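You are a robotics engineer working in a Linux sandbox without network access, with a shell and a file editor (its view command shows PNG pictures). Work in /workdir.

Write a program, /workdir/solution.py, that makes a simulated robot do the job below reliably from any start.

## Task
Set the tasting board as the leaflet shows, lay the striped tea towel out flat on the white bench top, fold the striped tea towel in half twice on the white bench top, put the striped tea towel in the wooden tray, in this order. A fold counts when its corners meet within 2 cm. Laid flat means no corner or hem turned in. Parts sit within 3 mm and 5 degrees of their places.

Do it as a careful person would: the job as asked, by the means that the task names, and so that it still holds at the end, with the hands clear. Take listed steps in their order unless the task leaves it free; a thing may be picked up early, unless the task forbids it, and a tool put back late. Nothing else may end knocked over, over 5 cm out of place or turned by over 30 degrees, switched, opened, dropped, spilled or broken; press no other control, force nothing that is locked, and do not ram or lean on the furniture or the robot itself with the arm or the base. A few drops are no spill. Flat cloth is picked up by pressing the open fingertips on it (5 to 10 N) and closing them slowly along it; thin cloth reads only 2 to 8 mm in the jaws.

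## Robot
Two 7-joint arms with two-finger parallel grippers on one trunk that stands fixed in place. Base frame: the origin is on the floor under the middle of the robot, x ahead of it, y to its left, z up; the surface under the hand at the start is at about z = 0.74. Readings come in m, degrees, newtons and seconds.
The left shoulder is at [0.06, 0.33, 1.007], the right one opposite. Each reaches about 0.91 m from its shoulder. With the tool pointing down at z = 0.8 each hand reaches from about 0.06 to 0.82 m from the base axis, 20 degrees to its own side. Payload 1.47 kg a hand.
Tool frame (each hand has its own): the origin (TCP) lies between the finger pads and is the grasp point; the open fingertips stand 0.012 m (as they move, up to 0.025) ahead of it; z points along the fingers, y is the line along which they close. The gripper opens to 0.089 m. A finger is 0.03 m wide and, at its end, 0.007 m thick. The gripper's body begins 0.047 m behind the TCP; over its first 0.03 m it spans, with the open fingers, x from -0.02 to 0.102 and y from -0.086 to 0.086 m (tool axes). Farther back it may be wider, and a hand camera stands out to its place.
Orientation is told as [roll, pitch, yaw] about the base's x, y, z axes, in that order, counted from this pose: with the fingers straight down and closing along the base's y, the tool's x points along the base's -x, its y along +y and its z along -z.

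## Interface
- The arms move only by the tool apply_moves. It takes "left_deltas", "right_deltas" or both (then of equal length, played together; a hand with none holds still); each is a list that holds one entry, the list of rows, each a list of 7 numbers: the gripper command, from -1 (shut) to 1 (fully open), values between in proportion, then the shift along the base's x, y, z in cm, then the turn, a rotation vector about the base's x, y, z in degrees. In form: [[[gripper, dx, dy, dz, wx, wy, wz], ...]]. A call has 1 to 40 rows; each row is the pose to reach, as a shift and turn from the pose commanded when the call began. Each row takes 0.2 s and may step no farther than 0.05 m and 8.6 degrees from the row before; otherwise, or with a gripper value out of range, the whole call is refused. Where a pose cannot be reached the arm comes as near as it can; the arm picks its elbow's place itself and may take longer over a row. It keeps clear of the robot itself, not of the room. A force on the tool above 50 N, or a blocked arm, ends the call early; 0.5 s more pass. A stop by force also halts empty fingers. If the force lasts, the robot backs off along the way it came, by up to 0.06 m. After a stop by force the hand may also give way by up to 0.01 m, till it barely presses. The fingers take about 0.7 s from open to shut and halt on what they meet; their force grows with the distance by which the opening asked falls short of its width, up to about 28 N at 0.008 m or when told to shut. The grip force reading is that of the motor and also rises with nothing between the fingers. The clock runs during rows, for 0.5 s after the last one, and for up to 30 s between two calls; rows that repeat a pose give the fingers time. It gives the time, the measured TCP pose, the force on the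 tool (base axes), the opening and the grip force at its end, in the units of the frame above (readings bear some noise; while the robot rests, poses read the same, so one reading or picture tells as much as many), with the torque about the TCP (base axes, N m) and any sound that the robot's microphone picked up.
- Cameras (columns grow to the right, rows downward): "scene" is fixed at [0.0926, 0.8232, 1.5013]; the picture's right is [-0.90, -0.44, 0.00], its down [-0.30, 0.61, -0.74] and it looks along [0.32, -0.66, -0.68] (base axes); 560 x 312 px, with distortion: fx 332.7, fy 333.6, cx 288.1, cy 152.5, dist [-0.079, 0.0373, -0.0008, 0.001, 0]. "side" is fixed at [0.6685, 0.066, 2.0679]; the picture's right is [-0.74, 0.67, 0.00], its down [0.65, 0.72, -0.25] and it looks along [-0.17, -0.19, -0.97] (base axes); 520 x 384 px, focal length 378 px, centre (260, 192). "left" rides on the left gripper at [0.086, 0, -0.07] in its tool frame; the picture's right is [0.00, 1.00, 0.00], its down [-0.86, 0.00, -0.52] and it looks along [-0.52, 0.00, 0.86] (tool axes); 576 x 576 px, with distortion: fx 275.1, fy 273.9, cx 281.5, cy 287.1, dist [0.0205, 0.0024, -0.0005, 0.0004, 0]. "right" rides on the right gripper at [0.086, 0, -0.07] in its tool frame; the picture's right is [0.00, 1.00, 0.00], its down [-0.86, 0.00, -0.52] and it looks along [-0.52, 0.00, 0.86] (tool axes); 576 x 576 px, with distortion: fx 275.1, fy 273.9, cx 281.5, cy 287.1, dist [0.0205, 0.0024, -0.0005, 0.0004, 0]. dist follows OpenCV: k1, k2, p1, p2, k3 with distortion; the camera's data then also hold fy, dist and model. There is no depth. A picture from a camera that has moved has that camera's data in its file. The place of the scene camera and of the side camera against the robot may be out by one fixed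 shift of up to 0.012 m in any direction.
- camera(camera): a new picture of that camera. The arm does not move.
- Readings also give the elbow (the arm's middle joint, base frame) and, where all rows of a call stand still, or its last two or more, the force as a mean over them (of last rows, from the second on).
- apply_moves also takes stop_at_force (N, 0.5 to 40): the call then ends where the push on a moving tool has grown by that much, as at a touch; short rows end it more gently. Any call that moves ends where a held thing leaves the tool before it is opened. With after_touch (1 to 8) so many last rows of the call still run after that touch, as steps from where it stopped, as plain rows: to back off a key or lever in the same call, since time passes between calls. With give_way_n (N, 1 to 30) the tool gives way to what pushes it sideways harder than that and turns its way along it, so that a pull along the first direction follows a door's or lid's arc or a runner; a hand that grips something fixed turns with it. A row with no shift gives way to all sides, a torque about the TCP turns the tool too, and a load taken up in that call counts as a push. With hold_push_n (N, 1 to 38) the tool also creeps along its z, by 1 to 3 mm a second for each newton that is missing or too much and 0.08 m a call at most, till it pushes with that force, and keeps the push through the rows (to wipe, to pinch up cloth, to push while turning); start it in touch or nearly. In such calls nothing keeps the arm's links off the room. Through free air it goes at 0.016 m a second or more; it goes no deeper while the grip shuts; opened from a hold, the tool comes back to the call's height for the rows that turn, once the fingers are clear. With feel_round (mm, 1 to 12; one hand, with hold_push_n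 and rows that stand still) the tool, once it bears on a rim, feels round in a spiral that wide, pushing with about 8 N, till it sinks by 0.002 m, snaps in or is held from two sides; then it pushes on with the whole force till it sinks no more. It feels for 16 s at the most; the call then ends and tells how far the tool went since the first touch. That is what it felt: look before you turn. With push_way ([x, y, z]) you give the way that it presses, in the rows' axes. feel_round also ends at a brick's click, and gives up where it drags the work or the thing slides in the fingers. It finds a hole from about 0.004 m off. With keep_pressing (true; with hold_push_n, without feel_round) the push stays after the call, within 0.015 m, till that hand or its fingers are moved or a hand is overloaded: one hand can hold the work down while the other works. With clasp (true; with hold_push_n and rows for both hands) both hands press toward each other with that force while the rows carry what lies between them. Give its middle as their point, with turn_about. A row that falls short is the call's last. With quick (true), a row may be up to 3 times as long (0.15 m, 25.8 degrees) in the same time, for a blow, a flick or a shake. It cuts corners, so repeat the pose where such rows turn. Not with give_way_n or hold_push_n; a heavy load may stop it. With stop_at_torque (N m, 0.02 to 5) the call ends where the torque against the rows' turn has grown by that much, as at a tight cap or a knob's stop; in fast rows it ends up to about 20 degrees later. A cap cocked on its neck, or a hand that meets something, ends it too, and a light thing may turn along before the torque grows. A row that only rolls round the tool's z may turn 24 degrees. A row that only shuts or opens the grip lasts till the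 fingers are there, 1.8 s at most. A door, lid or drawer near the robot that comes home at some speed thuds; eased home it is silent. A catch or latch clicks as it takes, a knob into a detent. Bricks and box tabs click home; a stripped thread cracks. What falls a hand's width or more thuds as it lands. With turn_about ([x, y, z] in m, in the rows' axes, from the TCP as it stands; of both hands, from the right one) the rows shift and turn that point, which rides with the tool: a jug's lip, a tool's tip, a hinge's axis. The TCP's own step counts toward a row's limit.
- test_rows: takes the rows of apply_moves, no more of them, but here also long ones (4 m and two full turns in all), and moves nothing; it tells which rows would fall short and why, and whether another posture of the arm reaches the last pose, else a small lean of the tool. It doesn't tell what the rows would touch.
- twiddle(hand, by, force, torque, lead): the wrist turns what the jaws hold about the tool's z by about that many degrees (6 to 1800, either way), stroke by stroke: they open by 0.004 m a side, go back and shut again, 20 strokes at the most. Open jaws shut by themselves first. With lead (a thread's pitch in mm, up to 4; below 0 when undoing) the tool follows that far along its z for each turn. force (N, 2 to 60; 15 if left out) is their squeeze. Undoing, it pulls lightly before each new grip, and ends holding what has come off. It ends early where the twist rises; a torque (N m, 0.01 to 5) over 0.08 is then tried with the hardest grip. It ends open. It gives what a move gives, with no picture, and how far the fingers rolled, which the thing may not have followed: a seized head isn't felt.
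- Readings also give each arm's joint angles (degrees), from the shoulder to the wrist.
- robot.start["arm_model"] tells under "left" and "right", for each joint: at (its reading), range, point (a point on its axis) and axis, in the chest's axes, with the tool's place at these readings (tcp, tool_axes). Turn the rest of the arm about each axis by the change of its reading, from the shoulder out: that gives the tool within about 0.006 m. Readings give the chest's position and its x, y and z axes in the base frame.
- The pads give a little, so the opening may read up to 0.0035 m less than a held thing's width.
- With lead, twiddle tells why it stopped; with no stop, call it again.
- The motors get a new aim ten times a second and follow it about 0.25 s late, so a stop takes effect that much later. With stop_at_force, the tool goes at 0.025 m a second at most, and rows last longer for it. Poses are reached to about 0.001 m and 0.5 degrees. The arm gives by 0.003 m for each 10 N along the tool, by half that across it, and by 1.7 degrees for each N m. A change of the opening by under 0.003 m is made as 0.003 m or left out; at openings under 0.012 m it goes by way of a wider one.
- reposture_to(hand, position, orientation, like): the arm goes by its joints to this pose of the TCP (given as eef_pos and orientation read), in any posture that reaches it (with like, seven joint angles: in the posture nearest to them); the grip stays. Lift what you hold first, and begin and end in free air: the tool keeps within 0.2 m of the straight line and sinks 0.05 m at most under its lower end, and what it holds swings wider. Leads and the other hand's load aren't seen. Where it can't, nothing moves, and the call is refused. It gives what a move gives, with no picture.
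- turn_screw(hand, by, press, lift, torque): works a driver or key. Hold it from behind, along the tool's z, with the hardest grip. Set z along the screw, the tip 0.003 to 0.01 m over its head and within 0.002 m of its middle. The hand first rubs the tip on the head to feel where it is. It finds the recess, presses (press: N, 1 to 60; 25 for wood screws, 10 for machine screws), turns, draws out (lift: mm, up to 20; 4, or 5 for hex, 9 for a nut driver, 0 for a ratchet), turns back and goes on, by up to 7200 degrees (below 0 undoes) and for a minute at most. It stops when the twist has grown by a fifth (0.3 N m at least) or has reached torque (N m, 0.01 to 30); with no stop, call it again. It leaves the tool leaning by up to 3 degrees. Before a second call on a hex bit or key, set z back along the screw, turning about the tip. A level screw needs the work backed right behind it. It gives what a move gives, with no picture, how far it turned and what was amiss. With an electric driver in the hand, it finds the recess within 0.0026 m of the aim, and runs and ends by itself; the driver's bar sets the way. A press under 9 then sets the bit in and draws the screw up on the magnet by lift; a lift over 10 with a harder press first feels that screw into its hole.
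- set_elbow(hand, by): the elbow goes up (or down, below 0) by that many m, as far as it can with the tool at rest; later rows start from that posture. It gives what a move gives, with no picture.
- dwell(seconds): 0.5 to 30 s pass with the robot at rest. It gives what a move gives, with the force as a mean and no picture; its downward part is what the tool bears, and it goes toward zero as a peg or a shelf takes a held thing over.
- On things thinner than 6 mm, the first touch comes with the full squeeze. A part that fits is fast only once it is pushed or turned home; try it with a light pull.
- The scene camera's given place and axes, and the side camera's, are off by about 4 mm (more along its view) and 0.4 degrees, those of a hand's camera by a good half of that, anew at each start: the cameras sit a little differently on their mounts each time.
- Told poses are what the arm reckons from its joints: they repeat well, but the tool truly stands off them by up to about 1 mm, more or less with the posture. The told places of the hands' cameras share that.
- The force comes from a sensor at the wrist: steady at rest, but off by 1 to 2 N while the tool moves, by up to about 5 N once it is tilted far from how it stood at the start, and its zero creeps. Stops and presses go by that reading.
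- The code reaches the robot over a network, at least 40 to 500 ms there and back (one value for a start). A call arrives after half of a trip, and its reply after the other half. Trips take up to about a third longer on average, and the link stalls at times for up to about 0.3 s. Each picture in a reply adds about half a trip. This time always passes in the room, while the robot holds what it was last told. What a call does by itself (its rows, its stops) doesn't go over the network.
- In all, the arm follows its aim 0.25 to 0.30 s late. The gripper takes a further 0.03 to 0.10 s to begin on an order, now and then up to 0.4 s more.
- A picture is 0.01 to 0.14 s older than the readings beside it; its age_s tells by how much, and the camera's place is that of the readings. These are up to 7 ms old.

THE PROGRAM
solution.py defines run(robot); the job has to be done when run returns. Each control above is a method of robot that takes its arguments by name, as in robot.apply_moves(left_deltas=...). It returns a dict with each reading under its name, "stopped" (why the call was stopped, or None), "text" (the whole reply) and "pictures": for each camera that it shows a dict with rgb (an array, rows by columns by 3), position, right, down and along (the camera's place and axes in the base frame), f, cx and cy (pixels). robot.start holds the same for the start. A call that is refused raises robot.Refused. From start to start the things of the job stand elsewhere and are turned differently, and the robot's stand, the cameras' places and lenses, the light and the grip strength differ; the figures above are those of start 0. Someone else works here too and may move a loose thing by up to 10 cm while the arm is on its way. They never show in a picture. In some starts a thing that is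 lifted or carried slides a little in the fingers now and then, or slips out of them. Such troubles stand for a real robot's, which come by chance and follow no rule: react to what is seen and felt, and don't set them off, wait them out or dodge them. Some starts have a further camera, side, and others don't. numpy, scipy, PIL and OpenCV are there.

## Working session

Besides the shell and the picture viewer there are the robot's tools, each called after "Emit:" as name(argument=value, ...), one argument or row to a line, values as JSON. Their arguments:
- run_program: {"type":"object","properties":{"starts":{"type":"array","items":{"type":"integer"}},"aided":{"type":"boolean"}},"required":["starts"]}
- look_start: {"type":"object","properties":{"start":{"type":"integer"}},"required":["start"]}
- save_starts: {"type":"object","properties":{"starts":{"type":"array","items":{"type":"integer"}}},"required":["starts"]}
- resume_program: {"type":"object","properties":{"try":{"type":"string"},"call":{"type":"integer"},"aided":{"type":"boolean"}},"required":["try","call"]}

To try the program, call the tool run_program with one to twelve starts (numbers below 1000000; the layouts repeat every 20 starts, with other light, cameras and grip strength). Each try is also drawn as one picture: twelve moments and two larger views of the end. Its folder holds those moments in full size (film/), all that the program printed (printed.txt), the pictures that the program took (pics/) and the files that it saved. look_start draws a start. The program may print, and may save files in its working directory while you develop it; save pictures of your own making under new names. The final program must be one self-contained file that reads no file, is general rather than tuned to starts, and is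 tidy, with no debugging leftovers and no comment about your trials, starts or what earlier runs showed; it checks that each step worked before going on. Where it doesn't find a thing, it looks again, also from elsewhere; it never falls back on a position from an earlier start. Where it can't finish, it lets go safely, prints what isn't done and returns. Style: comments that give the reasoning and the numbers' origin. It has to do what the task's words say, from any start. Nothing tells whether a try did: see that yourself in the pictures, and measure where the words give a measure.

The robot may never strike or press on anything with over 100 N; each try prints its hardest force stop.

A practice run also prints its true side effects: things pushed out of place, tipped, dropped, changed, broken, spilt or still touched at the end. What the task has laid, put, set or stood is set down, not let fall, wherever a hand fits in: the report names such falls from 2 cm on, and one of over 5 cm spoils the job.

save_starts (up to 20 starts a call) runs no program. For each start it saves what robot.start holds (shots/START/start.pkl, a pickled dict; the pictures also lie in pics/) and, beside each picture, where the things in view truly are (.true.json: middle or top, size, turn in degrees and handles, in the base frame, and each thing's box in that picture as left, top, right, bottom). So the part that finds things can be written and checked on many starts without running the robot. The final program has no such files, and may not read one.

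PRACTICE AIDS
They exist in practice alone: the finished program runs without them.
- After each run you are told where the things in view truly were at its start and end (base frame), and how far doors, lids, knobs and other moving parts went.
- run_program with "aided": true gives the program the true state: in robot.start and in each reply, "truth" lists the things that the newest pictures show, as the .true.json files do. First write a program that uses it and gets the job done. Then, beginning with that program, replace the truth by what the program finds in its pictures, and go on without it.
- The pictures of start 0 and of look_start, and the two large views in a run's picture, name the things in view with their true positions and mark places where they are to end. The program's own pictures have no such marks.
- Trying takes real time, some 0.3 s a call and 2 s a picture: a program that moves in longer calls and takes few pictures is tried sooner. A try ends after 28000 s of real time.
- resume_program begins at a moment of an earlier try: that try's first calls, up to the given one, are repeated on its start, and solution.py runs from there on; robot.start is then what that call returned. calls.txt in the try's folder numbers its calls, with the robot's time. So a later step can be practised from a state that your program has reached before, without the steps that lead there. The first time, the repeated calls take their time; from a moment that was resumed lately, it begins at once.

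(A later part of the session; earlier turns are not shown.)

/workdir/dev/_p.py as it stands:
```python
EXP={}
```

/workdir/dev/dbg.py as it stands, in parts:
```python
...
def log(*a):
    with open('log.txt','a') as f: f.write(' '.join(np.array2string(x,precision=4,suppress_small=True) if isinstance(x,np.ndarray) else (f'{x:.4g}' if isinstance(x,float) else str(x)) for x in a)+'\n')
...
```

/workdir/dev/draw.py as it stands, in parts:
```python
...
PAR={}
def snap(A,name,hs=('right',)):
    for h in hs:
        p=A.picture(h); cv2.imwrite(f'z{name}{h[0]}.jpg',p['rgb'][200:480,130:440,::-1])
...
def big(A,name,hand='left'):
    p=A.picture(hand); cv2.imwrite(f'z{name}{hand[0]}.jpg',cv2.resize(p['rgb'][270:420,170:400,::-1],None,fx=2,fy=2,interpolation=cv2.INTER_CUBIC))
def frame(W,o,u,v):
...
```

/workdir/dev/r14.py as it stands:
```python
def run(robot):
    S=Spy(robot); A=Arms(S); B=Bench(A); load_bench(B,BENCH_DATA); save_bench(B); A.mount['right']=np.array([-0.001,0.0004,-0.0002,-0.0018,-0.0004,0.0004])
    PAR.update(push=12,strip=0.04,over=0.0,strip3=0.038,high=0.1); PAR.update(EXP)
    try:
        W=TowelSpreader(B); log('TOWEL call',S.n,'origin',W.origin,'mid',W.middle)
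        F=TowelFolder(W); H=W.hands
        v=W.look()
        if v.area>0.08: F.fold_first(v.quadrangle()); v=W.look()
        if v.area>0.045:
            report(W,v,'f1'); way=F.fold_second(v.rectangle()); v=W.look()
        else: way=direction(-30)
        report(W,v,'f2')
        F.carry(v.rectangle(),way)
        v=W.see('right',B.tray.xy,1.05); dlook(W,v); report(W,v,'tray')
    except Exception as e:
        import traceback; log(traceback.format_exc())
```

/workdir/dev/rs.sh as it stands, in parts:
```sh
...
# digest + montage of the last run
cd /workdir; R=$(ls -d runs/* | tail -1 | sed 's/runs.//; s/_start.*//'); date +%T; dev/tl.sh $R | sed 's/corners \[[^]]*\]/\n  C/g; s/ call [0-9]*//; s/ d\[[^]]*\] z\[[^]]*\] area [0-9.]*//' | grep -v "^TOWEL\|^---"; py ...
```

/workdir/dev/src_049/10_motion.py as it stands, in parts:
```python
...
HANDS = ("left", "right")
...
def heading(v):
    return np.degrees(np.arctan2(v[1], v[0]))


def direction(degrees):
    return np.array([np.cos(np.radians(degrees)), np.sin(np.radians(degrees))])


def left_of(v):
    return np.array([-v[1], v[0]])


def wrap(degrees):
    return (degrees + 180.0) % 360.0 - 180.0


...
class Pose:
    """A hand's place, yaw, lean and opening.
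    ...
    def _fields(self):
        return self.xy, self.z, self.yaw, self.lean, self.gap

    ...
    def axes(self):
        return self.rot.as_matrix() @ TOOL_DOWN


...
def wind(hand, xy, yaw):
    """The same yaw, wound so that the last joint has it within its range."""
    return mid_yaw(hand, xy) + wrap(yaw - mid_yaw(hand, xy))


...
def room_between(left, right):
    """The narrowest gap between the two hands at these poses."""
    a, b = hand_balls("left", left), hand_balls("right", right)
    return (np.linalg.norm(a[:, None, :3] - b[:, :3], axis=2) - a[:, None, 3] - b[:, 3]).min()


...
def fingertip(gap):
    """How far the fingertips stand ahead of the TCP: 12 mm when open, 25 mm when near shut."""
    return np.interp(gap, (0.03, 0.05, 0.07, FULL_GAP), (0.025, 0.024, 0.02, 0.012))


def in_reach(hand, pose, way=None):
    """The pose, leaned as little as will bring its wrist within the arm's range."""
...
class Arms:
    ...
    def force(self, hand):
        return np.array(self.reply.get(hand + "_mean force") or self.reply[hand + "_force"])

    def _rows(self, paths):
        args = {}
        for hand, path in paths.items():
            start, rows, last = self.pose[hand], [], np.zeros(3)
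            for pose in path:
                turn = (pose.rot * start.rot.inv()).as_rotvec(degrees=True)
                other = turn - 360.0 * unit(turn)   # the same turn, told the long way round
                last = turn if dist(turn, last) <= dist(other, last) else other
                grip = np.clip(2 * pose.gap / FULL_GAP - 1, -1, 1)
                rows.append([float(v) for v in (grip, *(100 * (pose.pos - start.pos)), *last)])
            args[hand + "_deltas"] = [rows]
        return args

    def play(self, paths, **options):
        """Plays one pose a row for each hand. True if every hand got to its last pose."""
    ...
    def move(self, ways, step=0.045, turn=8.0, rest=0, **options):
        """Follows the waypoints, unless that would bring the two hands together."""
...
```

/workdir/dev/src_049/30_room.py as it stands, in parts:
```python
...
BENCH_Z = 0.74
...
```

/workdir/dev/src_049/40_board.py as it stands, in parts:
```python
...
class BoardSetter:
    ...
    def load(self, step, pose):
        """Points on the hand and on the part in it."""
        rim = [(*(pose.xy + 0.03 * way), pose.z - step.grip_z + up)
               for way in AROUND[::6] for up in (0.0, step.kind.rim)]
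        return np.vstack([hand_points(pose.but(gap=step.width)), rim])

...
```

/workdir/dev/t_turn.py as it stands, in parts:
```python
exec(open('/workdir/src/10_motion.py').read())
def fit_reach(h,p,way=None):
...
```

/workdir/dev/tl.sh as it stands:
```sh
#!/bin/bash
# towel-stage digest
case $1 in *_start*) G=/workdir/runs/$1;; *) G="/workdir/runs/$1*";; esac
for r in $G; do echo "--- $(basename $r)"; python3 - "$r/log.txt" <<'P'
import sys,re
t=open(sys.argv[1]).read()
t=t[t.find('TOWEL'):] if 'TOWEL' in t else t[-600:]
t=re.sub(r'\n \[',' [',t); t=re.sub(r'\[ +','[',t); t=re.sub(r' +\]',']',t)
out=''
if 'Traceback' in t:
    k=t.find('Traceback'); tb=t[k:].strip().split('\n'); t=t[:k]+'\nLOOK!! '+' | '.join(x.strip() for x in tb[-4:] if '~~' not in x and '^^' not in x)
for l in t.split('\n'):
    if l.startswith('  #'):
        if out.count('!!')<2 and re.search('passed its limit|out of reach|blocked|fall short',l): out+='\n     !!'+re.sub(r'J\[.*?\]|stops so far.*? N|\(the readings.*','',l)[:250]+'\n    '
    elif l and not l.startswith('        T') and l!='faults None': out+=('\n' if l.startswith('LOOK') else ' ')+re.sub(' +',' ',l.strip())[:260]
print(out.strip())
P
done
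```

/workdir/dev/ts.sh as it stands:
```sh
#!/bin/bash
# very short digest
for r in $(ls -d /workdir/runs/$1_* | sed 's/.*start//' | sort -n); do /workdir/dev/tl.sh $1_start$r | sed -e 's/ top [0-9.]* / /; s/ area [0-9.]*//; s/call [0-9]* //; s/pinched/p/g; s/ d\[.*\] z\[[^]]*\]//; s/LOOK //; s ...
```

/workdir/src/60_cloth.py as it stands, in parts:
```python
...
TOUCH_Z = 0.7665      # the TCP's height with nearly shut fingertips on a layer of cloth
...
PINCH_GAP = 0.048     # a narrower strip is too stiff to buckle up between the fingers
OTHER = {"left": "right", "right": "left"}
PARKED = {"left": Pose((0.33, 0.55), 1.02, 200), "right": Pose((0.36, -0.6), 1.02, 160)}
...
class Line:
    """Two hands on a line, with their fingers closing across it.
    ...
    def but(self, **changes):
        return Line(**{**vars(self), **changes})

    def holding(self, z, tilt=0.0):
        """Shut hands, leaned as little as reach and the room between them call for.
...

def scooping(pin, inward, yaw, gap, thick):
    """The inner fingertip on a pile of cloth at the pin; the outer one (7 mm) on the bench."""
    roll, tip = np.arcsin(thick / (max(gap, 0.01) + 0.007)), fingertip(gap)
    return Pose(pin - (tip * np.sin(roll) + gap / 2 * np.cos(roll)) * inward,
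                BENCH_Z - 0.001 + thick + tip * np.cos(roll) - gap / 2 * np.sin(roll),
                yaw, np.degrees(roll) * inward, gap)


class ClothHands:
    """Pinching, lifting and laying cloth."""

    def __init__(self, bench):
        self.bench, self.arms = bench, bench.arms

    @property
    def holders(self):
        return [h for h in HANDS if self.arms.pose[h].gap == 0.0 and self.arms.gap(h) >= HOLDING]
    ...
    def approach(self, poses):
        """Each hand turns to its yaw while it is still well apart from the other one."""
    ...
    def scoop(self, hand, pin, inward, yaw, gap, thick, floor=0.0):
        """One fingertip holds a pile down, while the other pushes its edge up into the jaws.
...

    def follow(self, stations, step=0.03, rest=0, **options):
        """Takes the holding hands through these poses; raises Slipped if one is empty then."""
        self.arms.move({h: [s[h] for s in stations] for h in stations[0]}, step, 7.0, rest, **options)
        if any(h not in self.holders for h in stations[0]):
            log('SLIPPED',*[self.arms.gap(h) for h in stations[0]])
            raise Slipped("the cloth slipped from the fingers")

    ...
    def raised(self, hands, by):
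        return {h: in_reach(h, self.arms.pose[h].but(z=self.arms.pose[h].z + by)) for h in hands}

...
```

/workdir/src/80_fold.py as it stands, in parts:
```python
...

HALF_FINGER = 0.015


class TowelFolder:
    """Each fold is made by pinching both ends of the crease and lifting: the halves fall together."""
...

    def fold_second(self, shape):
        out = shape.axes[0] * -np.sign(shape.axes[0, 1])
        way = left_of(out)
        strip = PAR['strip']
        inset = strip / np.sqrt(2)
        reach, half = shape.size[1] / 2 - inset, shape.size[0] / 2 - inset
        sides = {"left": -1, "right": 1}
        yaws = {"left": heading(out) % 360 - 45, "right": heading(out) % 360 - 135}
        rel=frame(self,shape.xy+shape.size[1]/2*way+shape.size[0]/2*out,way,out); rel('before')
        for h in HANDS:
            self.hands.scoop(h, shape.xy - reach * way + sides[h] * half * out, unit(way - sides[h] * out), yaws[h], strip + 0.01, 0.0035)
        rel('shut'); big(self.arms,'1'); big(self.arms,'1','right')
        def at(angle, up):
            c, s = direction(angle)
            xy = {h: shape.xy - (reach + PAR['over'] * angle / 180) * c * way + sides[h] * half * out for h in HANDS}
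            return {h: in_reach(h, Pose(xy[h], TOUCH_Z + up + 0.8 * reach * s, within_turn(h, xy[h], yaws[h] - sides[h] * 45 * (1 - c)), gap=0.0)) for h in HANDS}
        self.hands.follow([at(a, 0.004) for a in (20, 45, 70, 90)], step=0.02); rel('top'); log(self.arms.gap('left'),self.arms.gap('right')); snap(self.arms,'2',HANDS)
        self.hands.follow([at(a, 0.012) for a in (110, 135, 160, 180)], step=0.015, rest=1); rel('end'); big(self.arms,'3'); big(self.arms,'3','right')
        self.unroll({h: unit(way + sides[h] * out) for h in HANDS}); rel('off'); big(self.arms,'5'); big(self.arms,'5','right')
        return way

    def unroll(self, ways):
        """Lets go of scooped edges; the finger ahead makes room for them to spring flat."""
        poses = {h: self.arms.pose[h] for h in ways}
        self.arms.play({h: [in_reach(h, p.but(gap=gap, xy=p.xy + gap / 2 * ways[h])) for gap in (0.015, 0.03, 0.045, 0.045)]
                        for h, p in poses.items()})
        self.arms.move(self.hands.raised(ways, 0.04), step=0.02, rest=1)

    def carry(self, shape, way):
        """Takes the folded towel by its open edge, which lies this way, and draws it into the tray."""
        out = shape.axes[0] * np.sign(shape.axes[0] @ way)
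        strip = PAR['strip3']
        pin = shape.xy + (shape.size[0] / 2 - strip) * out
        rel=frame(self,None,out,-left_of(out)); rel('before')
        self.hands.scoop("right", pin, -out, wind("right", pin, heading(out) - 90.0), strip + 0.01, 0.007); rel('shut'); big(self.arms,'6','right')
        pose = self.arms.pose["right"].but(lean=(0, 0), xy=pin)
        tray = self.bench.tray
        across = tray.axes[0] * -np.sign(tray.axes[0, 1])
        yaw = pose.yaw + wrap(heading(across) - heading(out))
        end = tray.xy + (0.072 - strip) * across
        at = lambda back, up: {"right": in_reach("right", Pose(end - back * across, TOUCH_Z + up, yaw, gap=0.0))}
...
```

```bash
cd /workdir && cat dev/rs.py dev/r12.py dev/r13.py; for r in 052 053 054 055; do dev/tl.sh $r | sed 's/corners \[[^]]*\]/ C/g; s/ call [0-9]*//; s/ d\[[^]]*\] z\[[^]]*\] area [0-9.]*//' | cut -c1-200; done
```

```text
def scoop_pose(pin,inward,yaw,gap,thick,z0):
    """pin: where the inner fingertip's edge bears; z0: the level of the outer fingertip"""
    roll=np.arcsin(thick/(max(gap,0.008)+0.007)); ft=fingertip(gap)
    return Pose(pin-(ft*np.sin(roll)+gap/2*np.cos(roll))*inward,z0+thick+ft*np.cos(roll)-gap/2*np.sin(roll),yaw,np.degrees(roll)*inward,gap)
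def scoop(F,spots,strip,thick,push,clear=0.008,extra=0.0008,near=False):
    """spots: hand -> (edge point, inward, yaw)"""
    A,H=F.arms,F.hands; gap=strip+clear; Z=BENCH_Z-0.001
    first={h:scoop_pose(e+strip*w,w,y,gap,thick,Z) for h,(e,w,y) in spots.items()}
    if near: A.move({h:[p.but(z=p.z+0.025),p.but(z=p.z+0.006)] for h,p in first.items()},step=0.02,rest=1)
    else: H.approach({h:p.but(z=p.z-0.006) for h,p in first.items()})
    A.play({h:[A.pose[h]]*8 for h in spots},hold_push_n=push)
    log('down',*[x for h in spots for x in (round(1e3*(A.pose[h].z-first[h].z),1),A.force(h)[2],np.round(A.reply[h+'_ft_torque'][:2]@left_of(spots[h][1]),3))])
    n=int(np.ceil((gap-0.008)/0.0045)); gaps=list(np.linspace(gap,0.008,n+1))
    rows={}
    for h,(e,w,y) in spots.items():
        P=[scoop_pose(e+strip*w,w,y,g,thick+extra*min(1,2*k/n),Z) for k,g in enumerate(gaps)]; P+=[P[-1].but(xy=P[-1].xy+0.002*w)]*3
        G=[gap,gap]+gaps[1:]+[0,0]
        a=A.pose[h]; rows[h]=[p.but(xy=p.xy-first[h].xy+a.xy,z=p.z-first[h].z+a.z,lean=p.lean-first[h].lean+a.lean,gap=g) for p,g in zip(P,G+[0])]
    for _ in range(4):
        if A.play(rows,hold_push_n=push): break
        k=min(sum(p.gap>A.gap(h)+0.001 for p in rows[h]) for h in spots)
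        log('stop',*[A.gap(h) for h in spots])
        rows={h:[A.pose[h].but(gap=A.gap(h)-0.0005,z=r[k].z-0.001)]*3+r[k:] for h,r in rows.items()}
    log('scooped',*[A.gap(h) for h in spots])
def tc(W):
    return np.array(tw(W)['own_corners'])
W0=[]
def fold_over(F,shape,strip=0.028,push=12,thick=0.0035,inset=0.017,over=-0.022,h=0.8,inward=None,turn=18):
    A,H,W=F.arms,F.hands,F.spreader
    out=shape.axes[0]*np.sign(shape.axes[0,0]); inward=-left_of(out) if inward is None else inward
    near=shape.xy-shape.size[1]/2*inward; half=shape.size[0]/2-inset
    spots={'left':(near+half*out,inward,wind('left',near,heading(out)+180)),'right':(near-(half+0.002)*out-0.002*inward,direction(heading(inward)+turn),wind('right',near,heading(out)+turn))}
    C=tc(W); R=np.array([[*inward,0],[*out,0],[0,0,1]]).T; o=np.append(shape.xy+shape.size[1]/2*inward+shape.size[0]/2*out,0.74)
    far=(C[:,:2]-shape.xy)@inward>0; i=sorted(range(4),key=lambda k:(not far[k],C[k,2]*(1 if far[k] else -1)))
    rel=lambda name:log('LOOK',name,*[str(tuple(int(round(x)) for x in 1e3*(q-o)@R)).replace(' ','') for q in tc(W)[i]])
    rel('before'); scoop(F,spots,strip,thick,push); rel('shut'); big(A,'1'); big(A,'1','right')
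    line=Line.through(A.pose,{'left':180.,'right':0.}); start=line.middle; D=shape.size[1]-strip+over+0.002
    at=lambda a,dz=0:line.but(flips={'left':180.,'right':turn*np.cos(np.radians(a))},middle=start+D/2*(1-np.cos(np.radians(a)))*inward).holding(TOUCH_Z+0.004+dz+h*D/2*np.sin(np.radians(a)))
    H.follow([at(a) for a in (20,45,70,90)],step=0.02,rest=1); rel('top'); log(A.gap('left'),A.gap('right')); snap(A,'2',HANDS)
    H.follow([at(a,0.008) for a in (110,135,160,180)],step=0.015,rest=1); rel('end'); big(A,'3'); big(A,'3','right')
    A.play({h:[in_reach(h,A.pose[h].but(gap=g,xy=A.pose[h].xy+g/2*inward)) for g in (0.015,0.03,0.045,0.045)] for h in HANDS}); rel('open'); big(A,'4'); big(A,'4','right')
    A.move(H.raised(HANDS,0.04),step=0.02,rest=1); rel('off'); big(A,'5'); big(A,'5','right')
    return -inward
def run(robot):
    S=Spy(robot); A=Arms(S); B=Bench(A); load_bench(B,BENCH_DATA); save_bench(B); A.mount['right']=np.array([-0.001,0.0004,-0.0002,-0.0018,-0.0004,0.0004])
    try:
        W=TowelSpreader(B); W0.append(W); log('TOWEL call',S.n,'origin',W.origin,'mid',W.middle)
        F=TowelFolder(W); H=W.hands
        v=W.look(); report(W,v,'f1'); shape=v.rectangle(); H.park('right')
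        out=shape.axes[0]*np.sign(shape.axes[0,0]); inward=-left_of(out)
        for k,(strip,thick,push) in enumerate(((0.030,0.0035,8),(0.024,0.0035,12),(0.036,0.0035,8),(0.030,0.004,14),(0.045,0.0035,8),(0.018,0.0035,14))):
            C=tc(W); i=np.argsort(C[:,:2]@inward)[:2]; c=C[i,:2]
            edge=(c@inward).min()*inward+((c@out).min()-0.017)*out-0.001*inward
            R=np.array([[*inward,0],[*out,0],[0,0,1]]).T; o=np.append(edge,0.74)
            i=i[np.argsort(C[i,2])]
            rel=lambda name:log(name,*[str(tuple(int(round(x)) for x in 1e3*(q-o)@R)).replace(' ','') for q in tc(W)[i]])
            log('LOOK try',strip,thick,push); rel('before')
            scoop(F,{'left':(edge,inward,wind('left',edge,heading(out)+180))},strip,thick,push,near=k>0); rel('shut'); big(A,f'{k}a')
            p=A.pose['left']; A.move({'left':p.but(z=p.z+0.04,lean=(0,0),xy=p.xy+0.005*inward)},step=0.015,rest=1); rel('up'); log(A.gap('left')); big(A,f'{k}b')
            A.move({'left':p.but(z=TOUCH_Z+0.006,lean=(0,0),xy=edge+(strip-0.01)*inward)},step=0.015,rest=1)
            p=A.pose['left']; A.play({'left':[p.but(gap=g,xy=p.xy-g/2*inward) for g in (0.015,0.03,0.045,0.045)]}); rel('open')
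            A.move({'left':A.pose['left'].but(z=0.80)},step=0.015,rest=1); rel('off'); big(A,f'{k}c')
    except Exception as e:
        import traceback; log(traceback.format_exc())
def run(robot):
    S=Spy(robot); A=Arms(S); B=Bench(A); load_bench(B,BENCH_DATA); save_bench(B); A.mount['right']=np.array([-0.001,0.0004,-0.0002,-0.0018,-0.0004,0.0004])
    try:
        W=TowelSpreader(B); W0.append(W); log('TOWEL call',S.n,'origin',W.origin,'mid',W.middle)
        F=TowelFolder(W); H=W.hands
        v=W.look(); report(W,v,'f1')
        fold_over(F,v.rectangle())
        v=W.look(); report(W,v,'f2')
    except Exception as e:
        import traceback; log(traceback.format_exc())
--- 052_start8
TOWEL origin [0.3164 -0.3572] mid 0.185
LOOK 1 open 0.51 top 0.755 RES f1 pairs 6 8 all 296 fit [196. 292.] box [200. 296.]  C (-126,76,1) (129,-71,4) (127,-77,-1) (-128,72,-3)
LOOK try 0.03 0.0035 8 before (1,17,3) (1,21,7) down 0.1 5.85 0.099 scooped 0.0084 shut (23,17,6) (19,19,10) up (10,21,4) (21,20,47) 0.0081 open (5,19,4) (-1,20,10) off (5,19,4) (1,19,10)
LOOK try 0.024 0.0035 12 before (5,17,4) (1,17,10) down 0.1 10.79 0.211 scooped 0.0029 shut (23,17,7) (22,18,8) up (21,18,41) (20,20,42) 0.0029 open (3,23,8) (-8,20,1) off (3,23,8) (-8,20,1)
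LOOK try 0.036 0.0035 8 before (1,17,1) (12,20,8) down -0.5 6.28 0.155 scooped 0.0081 shut (30,16,1) (28,20,11) up (31,17,40) (32,21,46) 0.0035 open (4,21,1) (13,27,7) off (4,21,1) (13,27,7)
LOOK try 0.03 0.004 14 before (1,17,1) (9,23,7) down -0.1 12.28 0.326 scooped 0.0084 shut (24,17,2) (24,22,14) up (25,18,37) (27,24,48) 0.0041 open (-6,22,1) (3,27,11) off (-6,22,1) (3,27,11)
LOOK try 0.045 0.0035 8 before (1,17,1) (11,22,11) down -0.9 5.92 0.05 scooped 0.0067 shut (40,15,1) (37,21,12) up (40,15,39) (40,21,51) 0.0035 open (-3,17,1) (5,24,1) off (-3,17,1) (5,24,1)
LOOK try 0.018 0.0035 14 before (1,17,1) (9,24,1) down 0.6 12.4 0.185 scooped 0.0067 shut (14,16,0) (15,24,1) up (14,16,31) (9,26,1) 0.002 open (-10,15,1) (7,27,1) off (-10,15,1) (7,27,1)
--- 053_start8
TOWEL origin [0.3164 -0.3572] mid 0.185
LOOK 1 open 0.51 top 0.755 RES f1 pairs 6 8 all 296 fit [196. 292.] box [200. 296.]  C (-126,76,1) (129,-71,4) (127,-77,-1) (-128,72,-3)
LOOK before (0,-6,5) (-1,0,10) (-295,1,7) (-295,-4,3) down -0.2 9.81 0.203 0.3 11.03 0.288
     !!  #7 517.8s/40 apply {'hold_push_n': 12} l n11 [0.4221, -0.0128, 0.7669] [8.6, -0.1, -119.8] F[-7.6, 4.7, 12.4] g0.022/3.2  r n11 [0.3435, -0.1472, 0.7671] [-7.7, 0.0, 60.4] F[-6.9, 1.1, 11.1] 
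     scooped 0.022 0.0223
LOOK shut (0,-6,5) (-1,0,10) (-286,-1,8) (-284,-6,5)
LOOK top (-2,-7,5) (-6,2,10) (-155,0,101) (-261,-89,2) 0.0032 0.0029
LOOK end (-2,-7,5) (-6,2,9) (-30,-2,16) (-185,-112,1)
LOOK open (-2,-5,4) (-6,2,7) (2,-3,20) (-183,-115,1)
LOOK off (-2,-5,4) (-6,2,7) (2,-3,20) (-184,-115,1)
LOOK 2 open 0.28 top 0.771 RES f2 pairs 218 9 all 218 fit [161. 196.] box [184. 202.]  C (56,-1,12) (52,7,-1) (52,-1,-4) (-161,-6,-7)
--- 054_start8
TOWEL origin [0.3164 -0.3572] mid 0.185
LOOK 1 open 0.51 top 0.755 RES f1 pairs 6 8 all 296 fit [196. 292.] box [200. 296.]  C (-126,76,1) (129,-71,4) (127,-77,-1) (-128,72,-3)
LOOK before (0,-6,5) (-1,0,10) (-295,1,7) (-295,-4,3) down -0.1 9.86 0.244 -0.2 11.19 0.33 scooped 0.02 0.02
LOOK shut (0,-6,5) (-1,0,10) (-285,-2,9) (-284,-6,5)
LOOK top (-2,-5,5) (-7,4,10) (-157,-1,102) (-263,-89,3) 0.0029 0.0023
LOOK end (-2,-4,4) (-9,5,8) (-30,-3,14) (-191,-119,3)
LOOK open (-2,-4,3) (-8,5,7) (1,-6,20) (-193,-118,3)
LOOK off (-2,-4,3) (-8,5,7) (1,-6,20) (-193,-118,3)
LOOK 2 open 0.29 top 0.768 RES f2 pairs 225 12 all 225 fit [159. 197.] box [190. 203.]  C (57,-4,12) (55,10,-1) (55,-1,-5) (-167,-5,-5)
--- 055_start8
TOWEL origin [0.3164 -0.3572] mid 0.185
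LOOK 1 open 0.51 top 0.755 RES f1 pairs 6 8 all 296 fit [196. 292.] box [200. 296.]  C (-126,76,1) (129,-71,4) (127,-77,-1) (-128,72,-3)
LOOK before (0,-6,5) (-1,0,10) (-295,1,7) (-295,-4,3) down -0.1 9.86 0.244 -0.2 11.19 0.33 stop 0.02 0.02
     !!  #8 520.2s/35 apply {'hold_push_n': 12} l n9 [0.427, -0.0152, 0.7665] [16.1, 0.0, -120.1] F[-6.7, 4.3, 10.5] g0.0096/1.7  r n9 [0.3433, -0.1487, 0.7667] [-13.5, 0.1, 78.5] F[-7.5, -1.1, 12.2] 
     scooped 0.0096 0.0087
LOOK shut (0,-6,5) (-1,0,10) (-272,0,7) (-271,-5,5)
LOOK top (0,-6,5) (-1,0,10) (-149,5,101) (-151,-3,103) 0.0032 0.0029
LOOK end (0,-6,5) (-2,1,9) (-23,2,17) (-25,-5,19)
LOOK open (1,-6,3) (1,1,6) (13,-4,17) (-6,-10,9)
LOOK off (1,-6,3) (1,1,6) (14,-4,17) (-6,-10,9)
LOOK 2 open 0.27 top 0.765 RES f2 pairs 22 7 all 22 fit [152. 195.] box [156. 199.]  C (10,-5,8) (1,6,-3) (-2,0,-6) (-10,0,0)
```

```bash
cd /workdir && diff dev/src_049/80_fold.py src/80_fold.py | head -90; cat dev/bb.sh; dev/ts.sh 049 200 100000 | grep -o "^#[0-9]*\|RES [^|]*" | paste -sd' ' | sed 's/ #/\n#/g; s/RES //g; s/ C .*\?f2/ f2/; s/corners \[[^]]*\][^ft]*//g' | cut -c1-260
```

```text
56,66d55
<     def lay_folded(self, line, end, way, track):
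<         """Lays down what hangs by its crease, drawing it this way till the hands are at the end.
< 
<         track: how far before the end the hands are, how high over the bench, and their tilt.
<         """
<         stations = [line.but(middle=end - back * way).holding(TOUCH_Z + up, tilt) for back, up, tilt in track]
<         self.hands.follow(stations[:1], step=0.025)
<         self.arms.settle(stations[0]); dhang(self)
<         self.hands.follow(stations[1:], step=0.017, rest=1); dhang(self)
<         self.tip_over(HANDS, way, 0.025)
< 
79,114c68,75
<         way = direction(240.0)
<         self.lay_folded(line.but(heading=150.0), self.spreader.origin + (0.18, 0.19) + 0.085 * way, way,
<                         ((0.24, 0.2, 0), (0.18, 0.155, 0), (0.048, 0.035, 0), (0.013, 0.006, 0), (0.0, 0.006, 0)))
< 
<     def hem_edge(self, hem, out):
<         """Where the left camera, from close by, sees the cloth end near this spot of a hem."""
<         pic = self.arms.picture("left")
<         steps, aside = np.arange(-0.03, 0.02, 0.00025), np.arange(-0.02, 0.02, 0.0005)
<         places = hem + steps[:, None, None] * out + aside[:, None] * left_of(out)
<         uv = project(pic, np.dstack([places, np.full(places.shape[:2], BENCH_Z + 0.002)])).astype(np.float32)
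<         colour = cv2.remap(balanced(pic), uv[..., 0], uv[..., 1], cv2.INTER_LINEAR)
<         cv2.imwrite(f'ze{self.arms.robot.n}.jpg',cv2.resize(np.clip(colour[::-1,:,::-1]*220,0,255).astype(np.uint8),None,fx=2,fy=1))
<         blue = colour[..., 2] > 1.45 * colour[..., 0]
<         blue = blue[:, blue[:40].mean(0) > 0.9]
<         if not blue.size:
<             raise Failed("the hem was not found")
<         e=steps[::-1][np.argmax(blue[::-1], 0)]; log('edge',np.percentile(1e3*e,(10,50,90)))
<         return hem + np.median(steps[::-1][np.argmax(blue[::-1], 0)]) * out
< 
<     def bare_lower_hem(self, hem, out, pose):
<         """Pushes the upper hem's middle back. Gives the left hand's pose for a pinch of the lower one."""
<         self.hands.park("right")
<         self.bench.travel({"left": pose.but(xy=hem - 0.075 * out, z=0.86, lean=(0, 0))}, rest=2)
<         hem = self.hem_edge(hem, out)
<         before = pose.but(xy=hem + (HALF_FINGER + 0.006) * out)
<         self.arms.move({"left": [before.but(z=0.82), before.but(z=before.z + 0.001)]}, step=0.025, rest=1)
<         self.arms.play({"left": [self.arms.pose["left"]] * 10}, hold_push_n=2)
<         touch = self.arms.pose["left"].z; log('touch',touch,self.arms.force('left'),pose.lean)
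<         self.arms.move({"left": before.but(z=touch + 0.008)})
<         for up in PAR['ups']:
<             self.arms.settle({"left": before.but(z=touch + up)})
<             before = self.arms.pose["left"]
<             self.arms.move({"left": [before.but(xy=hem), before.but(xy=hem), before]}, step=0.007, rest=1)
<         big(self.arms,'a')
<         hem = self.hem_edge(hem, out)
<         return before.but(xy=hem + (HALF_FINGER - PAR['ov']) * out)
---
>         way, origin = direction(60.0), self.spreader.origin
>         end = origin + (max(0.2, 0.5 - origin[0]), 0.2) + 0.085 * way
>         stations = [line.but(middle=end - back * way, heading=turn).holding(TOUCH_Z + up)
>                     for back, up, turn in ((0.22, 0.2, 145), (0.17, 0.155, 150), (0.048, 0.035, 150), (0.013, 0.006, 150), (0.0, 0.006, 150))]
>         self.hands.follow(stations[:1], step=0.025)
>         self.arms.settle(stations[0]); dhang(self)
>         self.hands.follow(stations[1:], step=0.017, rest=1); dhang(self)
>         self.tip_over(HANDS, way, 0.025)
117,129c78,95
<         out = shape.axes[0] * np.sign(shape.axes[0, 0])
<         line = Line(shape.xy, heading(out), shape.size[0] + 0.01, {"left": 180.0, "right": 0.0})
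<         poses = self.plan_line(line)
<         poses["left"] = self.bare_lower_hem(shape.xy + shape.size[0] / 2 * out, out, poses["left"])
<         poses["right"] = poses["right"].but(xy=shape.xy - (shape.size[0] / 2 + HALF_FINGER - 0.013) * out)
<         self.arms.move({"left": poses["left"]}, step=0.006)
<         self.hands.approach({"right": poses["right"]})
<         self.hands.gather(poses); big(self.arms,'c')
<         line = Line.through(poses, line.flips)
<         self.hands.follow([line.holding(0.82), line.holding(0.92)], step=0.02, rest=1); dhang(self); snap(self.arms,'d',('left',))
<         way = direction(-30.0)
<         self.lay_folded(line.but(heading=60.0), self.spreader.origin + (0.27, 0.14), way,
<                         ((0.26, 0.155, 10), (0.145, 0.105, 10), (0.05, 0.03, 0), (0.025, 0.006, 0), (0.0, 0.006, 0)))
---
>         out = shape.axes[0] * -np.sign(shape.axes[0, 1])
>         way = left_of(out)
>         strip = PAR['strip']
>         inset = strip / np.sqrt(2)
>         reach, half = shape.size[1] / 2 - inset, shape.size[0] / 2 - inset
>         sides = {"left": -1, "right": 1}
>         yaws = {"left": heading(out) % 360 - 45, "right": heading(out) % 360 - 135}
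>         rel=frame(self,shape.xy+shape.size[1]/2*way+shape.size[0]/2*out,way,out); rel('before')
>         for h in HANDS:
>             self.hands.scoop(h, shape.xy - reach * way + sides[h] * half * out, unit(way - sides[h] * out), yaws[h], strip + 0.01, 0.0035)
>         rel('shut'); big(self.arms,'1'); big(self.arms,'1','right')
>         def at(angle, up):
>             c, s = direction(angle)
>             xy = {h: shape.xy - (reach + PAR['over'] * angle / 180) * c * way + sides[h] * half * out for h in HANDS}
>             return {h: in_reach(h, Pose(xy[h], TOUCH_Z + up + 0.8 * reach * s, within_turn(h, xy[h], yaws[h] - sides[h] * 45 * (1 - c)), gap=0.0)) for h in HANDS}
>         self.hands.follow([at(a, 0.004) for a in (20, 45, 70, 90)], step=0.02); rel('top'); log(self.arms.gap('left'),self.arms.gap('right')); snap(self.arms,'2',HANDS)
>         self.hands.follow([at(a, 0.012) for a in (110, 135, 160, 180)], step=0.015, rest=1); rel('end'); big(self.arms,'3'); big(self.arms,'3','right')
#!/bin/bash
# bb.sh RUN -> dev/_bench.py
echo "BENCH_DATA='$(base64 -w0 /workdir/runs/$1/bench.pkl)'" > /workdir/dev/_bench.py
#0 f1 pairs 5 4 all 297 fit [195. 287.] box [201. 294.] touch 0.7632 [0.1 0.02 1.31] [-0. - f2 pairs 17 3 all 33 fit [150. 199.] box [157. 209.] tray pairs 10 15 all 23 fit [152. 202.] box [158. 209.] f1 pairs 4 3 all 296 fit [195. 289.] box [199. 292.] touch 
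```

```bash
cd /workdir && mkdir -p dev/src_056 && cp src/*.py dev/src_056/ && python3 - <<'P'
import re
s=open('src/60_cloth.py').read()
a=s.index('def scooping('); b=s.index('class ClothHands')
s=s[:a]+'''class Scoop:
    """The inner fingertip holds a pile down at the pin; the outer one stands on the bench."""

    def __init__(self, pin, inward, yaw, thick, pitch=0.0):
        self.pin, self.inward, self.yaw, self.thick, self.pitch = pin, inward, yaw, thick, pitch

    def pose(self, gap):
        roll, tip = np.arcsin(self.thick / (max(gap, 0.01) + 0.007)), fingertip(gap)
        pitch = np.radians(self.pitch)
        xy = self.pin - (tip * np.sin(roll) + gap / 2 * np.cos(roll)) * self.inward
        z = self.thick + tip * np.cos(roll) * np.cos(pitch) - gap / 2 * np.sin(roll) + HALF_FINGER * abs(np.sin(pitch))
        return Pose(xy - tip * np.sin(pitch) * direction(self.yaw), BENCH_Z - 0.001 + z, self.yaw,
                    np.degrees(roll) * self.inward + self.pitch * direction(self.yaw), gap)

    def share(self, force, torque, gap):
        """How much of a press the inner fingertip bears, by where its line meets the bench."""
        lever = -(torque[:2] @ left_of(self.inward) + fingertip(gap) * force[:2] @ self.inward) / force[2]
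        return 0.5 + lever / (gap + 0.007)


def moved(pose, start, end):
    """The pose, changed as from start to end."""
    return Pose(*(p + b - a for p, a, b in zip(pose._fields(), start._fields(), end._fields()))).but(gap=end.gap)


'''+s[b:]
a=s.index('    def scoop('); b=s.index('    def follow(')
s=s[:a]+'''    def scoop(self, scoops, gap, near=False):
        """One fingertip holds a pile down, while the other pushes its edge up into the jaws.

        A pinch from above takes the lower layers only by chance; this takes them all.
        """
        arms, push = self.arms, PAR['push']
        poses = {h: s.pose(gap) for h, s in scoops.items()}
        if near: arms.move({h:[p.but(z=p.z+0.025),p.but(z=p.z+0.008)] for h,p in poses.items()},step=0.02,rest=2)
        else: self.approach({h: p.but(z=p.z - 0.004) for h, p in poses.items()})
        free = {h: arms.load(h) for h in scoops}
        rows = {h: [arms.pose[h]] * 9 for h in scoops}
        for _ in range(5):
            arms.play(rows, hold_push_n=push)
            shares = {h: s.share(*(arms.load(h) - free[h]), gap) for h, s in scoops.items()}
            log('down',*[f"{h[0]} t{1e3*s.thick:.1f} z{1e3*(arms.pose[h].z-s.pose(gap).z):.1f} F{(arms.load(h)-free[h])[0,2]:.0f} s{shares[h]:.2f}" for h,s in scoops.items()])
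            if all(abs(share - PAR['share']) < 0.2 for share in shares.values()):
                break
            for hand, s in scoops.items():
                before = s.pose(gap)
                s.thick += 0.002 * (shares[hand] - PAR['share'])
                rows[hand] = [moved(arms.pose[hand], before, s.pose(gap))] * 5
        gaps = np.linspace(gap, 0.008, int((gap - 0.008) / 0.0045) + 1)
        for hand, s in scoops.items():
            path = [moved(arms.pose[hand], s.pose(gap), s.pose(g)) for g in gaps]
            path += [path[-1].but(xy=path[-1].xy + 0.002 * s.inward)] * 3
            # The arm follows a row later than the fingers do.
            rows[hand] = [p.but(gap=g) for p, g in zip(path, [gap, *gaps, 0.0, 0.0])]
        for _ in range(4):
            if arms.play(rows, hold_push_n=push):
                break
            # As the cloth buckles, the robot may take it for lost and stop.
            gap = max(map(arms.gap, scoops)); log('stop',gap)
            rows = {h: [p for p in path if p.gap < gap] for h, path in rows.items()}
            rows = {h: [arms.pose[h].but(z=path[0].z - 0.001, gap=arms.gap(h) - 0.0005)] * 3 + path
                    for h, path in rows.items()}
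        log('scooped',*[arms.gap(h) for h in scoops])

'''+s[b:]
s=s.replace('''OTHER = {''','''HALF_FINGER = 0.015
OTHER = {''',1)
open('src/60_cloth.py','w').write(s)
s=open('src/10_motion.py').read()
s=s.replace('''    def _rows(self''','''    def load(self, hand):
        """The force and the torque on the tool."""
        return np.array([self.force(hand), self.reply[hand + "_ft_torque"]])

    def _rows(self''',1)
open('src/10_motion.py','w').write(s)
s=open('src/80_fold.py').read()
s=s.replace('HALF_FINGER = 0.015\n\n\n','\n')
a=s.index('        way, origin = direction(60.0)'); b=s.index('        self.hands.follow(stations[:1], step=0.025)')
s=s[:a]+'''        way, origin = direction(240.0), self.spreader.origin
        end = origin + (max(0.19, 0.5 - origin[0]), 0.19) + 0.085 * way
        stations = [line.but(middle=end - back * way, heading=150.0).holding(TOUCH_Z + up)
                    for back, up in ((0.24, 0.2), (0.18, 0.155), (0.048, 0.035), (0.013, 0.006), (0.0, 0.006))]
'''+s[b:]
a=s.index('    def fold_second(')
s=s[:a]+'''    def fold_second(self, shape):
        out = shape.axes[0] * np.sign(shape.axes[0, 1])
        way = -left_of(out)
        strip = PAR['strip']
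        reach, half = shape.size[1] / 2 - strip, shape.size[0] / 2
        aside = {"left": half - PAR['in_l'], "right": PAR['in_r'] - half}
        yaw = heading(out) + 180.0
        scoops = {h: Scoop(shape.xy - reach * way + aside[h] * out, way, yaw, 0.003) for h in HANDS}
        while min(room_between(*(s.pose(g) for s in scoops.values())) for g in (strip + 0.01, 0.0)) < 0.01:
            scoops["right"].pitch -= 2.0
        rel=frame(self,shape.xy+shape.size[1]/2*way+shape.size[0]/2*out,way,out); rel('before'); log('pitch',scoops['right'].pitch)
        self.hands.scoop(scoops, strip + 0.01)
        rel('shut'); big(self.arms,'1'); big(self.arms,'1','right')
        line = Line(shape.xy, heading(out), aside["left"] - aside["right"], dict.fromkeys(HANDS, 180.0))
        middle = shape.xy + (aside["left"] + aside["right"]) / 2 * out
        def at(angle, up):
            c, s = direction(angle)
            return line.but(middle=middle - (reach + PAR['over'] * angle / 180) * c * way).holding(TOUCH_Z + up + 0.8 * reach * s)
        self.hands.follow([at(a, 0.004) for a in (20, 45, 70, 90)], step=0.02); rel('top'); log(self.arms.gap('left'),self.arms.gap('right')); snap(self.arms,'2',HANDS)
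        self.hands.follow([at(a, 0.012) for a in (110, 135, 160, 180)], step=0.015, rest=1); rel('end'); big(self.arms,'3'); big(self.arms,'3','right')
        self.unroll(dict.fromkeys(HANDS, way), strip); rel('off'); big(self.arms,'5'); big(self.arms,'5','right')
        return -out

    def unroll(self, ways, strip):
        """Lets go of scooped edges; the finger ahead makes room for them to spring flat."""
        poses = {h: self.arms.pose[h] for h in ways}
        self.arms.play({h: [in_reach(h, p.but(gap=gap, xy=p.xy + gap / 2 * ways[h])) for gap in (strip + 0.005) * np.array([0.33, 0.67, 1, 1])]
                        for h, p in poses.items()})
        self.arms.move(self.hands.raised(ways, 0.04), step=0.02, rest=1)

    def carry(self, shape, way):
        """Takes the folded towel by its closed short edge, which lies this way, and draws it into the tray."""
        out = shape.axes[1] * np.sign(shape.axes[1] @ way)
        strip = PAR['strip3']
        pin = shape.xy + (shape.size[1] / 2 - strip) * out
        rel=frame(self,None,out,-left_of(out)); rel('before')
        yaw = wind("right", pin, heading(out) - 90.0)
        self.hands.scoop({"right": Scoop(pin, -out, yaw, 0.006)}, strip + 0.012); rel('shut'); big(self.arms,'6','right')
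        tray = self.bench.tray
        along = tray.axes[1] * -np.sign(tray.axes[1, 0])
        end = tray.xy + (shape.size[1] / 2 - strip) * along
        at = lambda back, up: {"right": in_reach("right", Pose(end - back * along, TOUCH_Z + up, yaw + wrap(heading(along) - heading(out)), gap=0.0))}
        free = shape.size[1] - strip
        self.hands.follow([{"right": in_reach("right", Pose(pin - back * out, TOUCH_Z + up, yaw, gap=0.0))}
                           for back, up in ((0.005, 0.03), (0.06, 0.12), (0.1, free + 0.04))], step=0.02, rest=1)
        rel('lifted'); log(self.arms.gap('right')); snap(self.arms,'7')
        self.hands.follow([at(free + 0.03, free + 0.04)], step=0.02, rest=3)
        rel=frame(self,None,along,-left_of(along)); rel('hanging')
        self.hands.follow([at(free + 0.02, free + 0.005), at(free - 0.03, free - 0.03), at(0.04, 0.04), at(0.012, 0.016), at(0.0, 0.016)], step=0.017, rest=1); rel('laid'); snap(self.arms,'8')
        self.unroll({"right": along}, strip); rel('off')
'''
open('src/80_fold.py','w').write(s)
s=open('dev/r14.py').read()
s=s.replace("PAR.update(push=12,strip=0.04,over=0.0,strip3=0.038,high=0.1)","PAR.update(push=16,share=0.5,strip=0.045,over=0.0,strip3=0.045,in_l=0.013,in_r=0.009)").replace("direction(-30)","direction(240)")
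open('dev/r14.py','w').write(s)
P
./mk.sh dev/draw.py dev/_bench.py dev/_p.py dev/r14.py; cat dev/mock.py; grep -n "class Block" -A45 src/30_room.py
```

```text
import sys,traceback; sys.path.insert(0,'/workdir/dev')
from ld import *
G={'log':lambda *a:None,'dlook':lambda *a:None,'dwhich':lambda *a:None,'near':lambda *a:None,'dhang':lambda *a:None,'dcorners':lambda *a:None,'snap':lambda *a:None,'big':lambda *a:None,'tsum':lambda *a:'','frame':lambda *a:(lambda *b:None),'PAR':dict(rounds=2,tmax=700,flat=0.011,taut=1.2,pull=1.5,ups=(0.004,0.003),ov=0.009,gap3=0.07,inside=0.035,roll=6,push3=5,high=0.1,push=12,strip=0.04,over=0.0,strip3=0.038)}
load_src(G); globals().update({k:v for k,v in G.items() if k[0]!='_'})
class Mock:
    def __init__(s,pics,rng):
        s.pics,s.rng=pics,rng; s.A=None; s.n=0
        s.P={'left':Pose((0.5,0.2),0.85,130),'right':Pose((0.43,-0.42),1.08,270)}; s.start=s.rep(None)
    def rep(s,stopped):
        r={'stopped':stopped,'text':'','clock':0}
        for h,p in s.P.items():
            r[h+'_eef_pos']=list(p.pos); r[h+'_orientation']=list(p.rot.as_euler('xyz',degrees=True)); r[h+'_force']=[0,0,0]
            r[h+'_finger_gap']=p.gap if p.gap>0 else s.rng.choice([0.0025,0.0],p=[1,0] if len(sys.argv)>3 else [.985,.015]); r[h+'_joint angles']=[0]*6+[(p.yaw-mid_yaw(h,p.xy))*(1 if h=='left' else -1)]
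        return r
    def camera(s,camera): return {'pictures':{camera:s.pics[s.rng.integers(len(s.pics))]}}
    def apply_moves(s,**kw):
        s.n+=1; k=-1; stopped=None
        for h in s.paths:
            R=np.array([[0]*7]+kw[h+'_deltas'][0]); rot=Rotation.from_rotvec(R[:,4:],degrees=True)
            if np.linalg.norm(np.diff(R[:,1:4],axis=0),axis=1).max()>5 or np.degrees((rot[1:]*rot[:-1].inv()).magnitude().max())>8.6: raise RuntimeError('refused')
        if 'stop_at_force' in kw and len(s.paths)==2:
            want=s.rng.choice([0.26,0.26,0.35,0.46]); sp=[dist(a.xy,b.xy) for a,b in zip(*s.paths.values())]; k=int(np.argmin(np.abs(np.array(sp)-want))); stopped='f'
        for h,p in s.paths.items():
            s.P[h]=p[k]
            for q in p[:k if k>0 else None]:
                if abs(q.yaw-mid_yaw(h,q.xy))>172: s.warn('yaw '+h)
                if stretch(h,q)>0.645: s.warn('far '+h)
                if stretch(h,q)<0.11: s.warn('near '+h)
            c=[b.clearance(np.vstack([hand_points(q) for q in p])) for b in s.B.blocks()]
            if min(c)<0.004: s.warn('hit '+h+str(np.argmin(c))+(' %.3f '%min(c)+str(np.round(s.B.edge,2)) if np.argmin(c) else ''))
        return s.rep(stopped)
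    def warn(s,w):
        f=[x.name for x in traceback.extract_stack() if x.filename=='<string>']; W[(w,'/'.join(f[0:5]))]=W.get((w,'/'.join(f[0:5])),0)+1
W={}
def make(run,rng,pics):
    M=Mock(pics,rng); A=Arms(M); B=Bench(A); M.B=B
    rows=A._rows
    def spy(paths): M.paths=paths; return rows(paths)
    A._rows=spy
    tray,board,B.edge,leaf,parts,A.mount=pickle.load(open(run+'/bench.pkl','rb'))
    blk=lambda d:Block(d['xy'],d['top'],d['size'],d['yaw'],d['radius'])
    B.tray,B.board,B.leaflet=blk(tray),blk(board),[blk(d) for d in leaf]
    B.parts=[Part({k.name:k for k in (CUP,LID,BOWL)}[n],xy,z) for n,xy,z in parts]
    return B
def hemlay(B):
    W=TowelSpreader(B); W.hands.park('left'); W.see('right',W.lane); W.grips={}
    for fl in (0.,180.):
        W.hands.park('right'); assert W.take('left',Tip(W.origin+(0.05,0.33),direction(-45),0.9,direction(0) if fl else direction(-90),direction(-90) if fl else direction(0)),None); W.hands.park('right')
        W.trail('left') if 0 else None
        assert W.take('right',Tip(W.origin+(0.3,0.05),direction(135),0.3),direction(135))
        line=W.lift(Line.through(W.arms.pose,{h:g.flip for h,g in W.grips.items()})).but(span=0.44); W.hands.follow([line.holding(HANG_Z)])
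        W.lay(line,0.16,[(0.33,0.26),(0.25,0.2),(0.06,0.035)]); W.let_go('right'); W.see('right',W.origin+(0.2,0.17))
        assert W.take('right',Tip(W.origin+(0.28,0.23),direction(180),0.9,direction(233),direction(143)),None)
        line=W.lift(Line.through(W.arms.pose,{h:g.hem_flip for h,g in W.grips.items()})).but(span=0.23)
        W.lay_away(line) if PAR['first']=='away' else (W.lay(line,W.middle,[(0.43, 0.385), (0.32, 0.325), (0.03, 0.04), (-0.035, 0.02)]),W.hands.release(HANDS))
        W.bench.rise(HANDS); W.hands.park('left'); W.see('right',W.lane); W.grips={}
def folds(B):
    W=TowelSpreader(B); F=TowelFolder(W); W.hands.park('left'); W.see('right',W.lane)
    C=np.array(sorted(Block(W.lane,0,(0.395,0.294)).corners,key=lambda c:heading(c-W.lane)))
    W.draw_on(type('V',(),{'rectangle':lambda s:Block(W.lane-(0.04,0),0,(0.294,0.31),90)})()); W.bench.rise(HANDS); W.hands.park('left'); W.see('right',W.lane)
    W.look=lambda:(W.bench.rise(HANDS),W.hands.park('left'),W.see('right',W.lane),type('V',(),{'quadrangle':lambda s:C+[(0.01,0),(0,0),(0,0),(0,0)]})())[-1]; F.square_up(C+[(0,0),(0,0),(0,0),(0.01,0)]); F.hem_edge=lambda hem,out:hem
    F.fold_first(C); W.bench.rise(HANDS); W.hands.park('left'); W.see('right',W.lane)
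    way=F.fold_second(Block(c:=W.origin+(max(0.2,0.5-W.origin[0]),0.2),0,(0.197,0.294),60)); W.bench.rise(HANDS); W.hands.park('left'); W.see('right',W.lane)
    F.carry(Block(c+0.073*way,0,(0.147,0.197),heading(way)),way)
if __name__=='__main__':
  for run in sorted(glob.glob('runs/'+sys.argv[1]+'*')):
    if not os.path.exists(run+'/bench.pkl'): continue
    pics=[p for n,c,p,d in load_run(run) if c=='right'][1:]
    for seed in range(int(sys.argv[2])):
        B=make(run,np.random.default_rng(seed),pics)
        try: eval(sys.argv[3] if len(sys.argv)>3 else 'TowelSpreader(B).spread_out()')
        except Failed as e:
            if 'lie flat' not in str(e): print(run,seed,e,'/'.join(x.name for x in traceback.extract_tb(e.__traceback__)[1:]))
        except Exception: print(run,seed,traceback.format_exc()[-900:])
  for k,v in W.items(): print(k,v)
13:class Block:
14-    """An upright obstacle: a rectangle, grown by a radius, up to a height."""
15-
16-    def __init__(self, xy, top, size=(0.0, 0.0), yaw=0.0, radius=0.0):
17-        self.xy, self.size = np.array(xy, float), np.array(size, float)
18-        self.top, self.yaw, self.radius = top, yaw, radius
19-
20-    @classmethod
21-    def round_outline(cls, outline, top):
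22-        """The smallest block round an outline; its yaw is that of its shorter side."""
23-        xy, size, yaw = cv2.minAreaRect((1000 * outline).astype(np.float32))
24-        yaw += 90.0 if size[0] > size[1] else 0.0
25-        return cls(np.array(xy) / 1000, top, np.sort(size) / 1000, (yaw + 90.0) % 180.0 - 90.0)
26-
27-    @property
28-    def axes(self):
29-        return np.array([direction(self.yaw), direction(self.yaw + 90.0)])
30-
31-    @property
32-    def corners(self):
33-        return self.xy + (np.array([(-1, -1), (1, -1), (1, 1), (-1, 1)]) * self.size / 2) @ self.axes
34-
35-    def beside(self, xy):
36-        """Level distance of places from the block; below zero inside it."""
37-        out = np.abs((np.asarray(xy)[..., :2] - self.xy) @ self.axes.T) - self.size / 2
38-        return (np.linalg.norm(np.maximum(out, 0), axis=-1) + np.minimum(out.max(-1), 0)
39-                - self.radius)
40-
41-    def clearance(self, points):
42-        return np.maximum(self.beside(points), points[..., 2] - self.top).min()
43-
44-
45-def dark_wood(plan):
46-    red, _, blue = np.moveaxis(plan.colour, -1, 0)
47-    return plan.opened((red < 0.62) & (blue < 0.42) & (red > 1.15 * blue) & plan.seen, 0.004)
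48-
49-
50-def find_board(pic):
51-    plan = Plan(pic, BOARD_Z, cell=0.0015)
52-    for outline in plan.outlines(dark_wood(plan))[:4]:
53-        block = Block.round_outline(outline, BOARD_Z)
54-        # A slanting view adds up to 18 mm of the board's side to its top.
55-        if (np.abs(block.size - BOARD_SIDE - 0.006) < 0.014).all() and plan.shows_all(outline):
56-            return block
57-    return None
58-
```

Emit:
resume_program(
  try="032_start8",
  call=175,
  aided=true,
)

```text
start 8: the program ran to its end; ended at 608 s after 67 calls; force stops 0; side effects: none; picture: runs/057_start8/film.png
truly, at the start (base frame, m): tasting board middle [0.524, 0.118, 0.749], turned 106.0 degrees; brewing cup middle [0.497, 0.322, 0.768], turned -82.0 degrees; china lid middle [0.433, 0.419, 0.754], turned 178.0 degrees; tasting bowl middle [0.361, 0.05, 0.759], turned -70.0 degrees; tasting bowl middle [0.383, 0.283, 0.759], turned 55.0 degrees; tasting bowl middle [0.608, 0.324, 0.759], turned -44.0 degrees; striped tea towel middle [0.513, -0.127, 0.759], its own corners [[0.415, -0.148, 0.741], [0.499, -0.173, 0.741], [0.575, -0.02, 0.742], [0.468, -0.05, 0.741]], 21% lying open; white bench top top [0.646, -0.11, 0.74], turned -90.0 degrees; towel tray top [0.486, -0.47, 0.745], turned -90.0 degrees; leaflet middle [0.84, 0.258, 0.873], turned -93.0 degrees
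truly, at the end (base frame, m): tasting board middle [0.523, 0.118, 0.749], turned 106.0 degrees; brewing cup middle [0.499, 0.073, 0.779], turned -79.0 degrees; china lid middle [0.499, 0.073, 0.814], turned -180.0 degrees; tasting bowl middle [0.546, 0.162, 0.771], turned -46.0 degrees; tasting bowl middle [0.567, 0.093, 0.771], turned -178.0 degrees; tasting bowl middle [0.479, 0.142, 0.771], turned 45.0 degrees; striped tea towel middle [0.491, -0.462, 0.751], its own corners [[0.58, -0.55, 0.746], [0.584, -0.521, 0.749], [0.575, -0.515, 0.746], [0.582, -0.525, 0.772]], 27% lying open; white bench top top [0.646, -0.11, 0.74], turned -90.0 degrees; towel tray top [0.486, -0.47, 0.745], turned -90.0 degrees; wooden tray middle [0.486, -0.47, 0.752], turned -90.0 degrees
```

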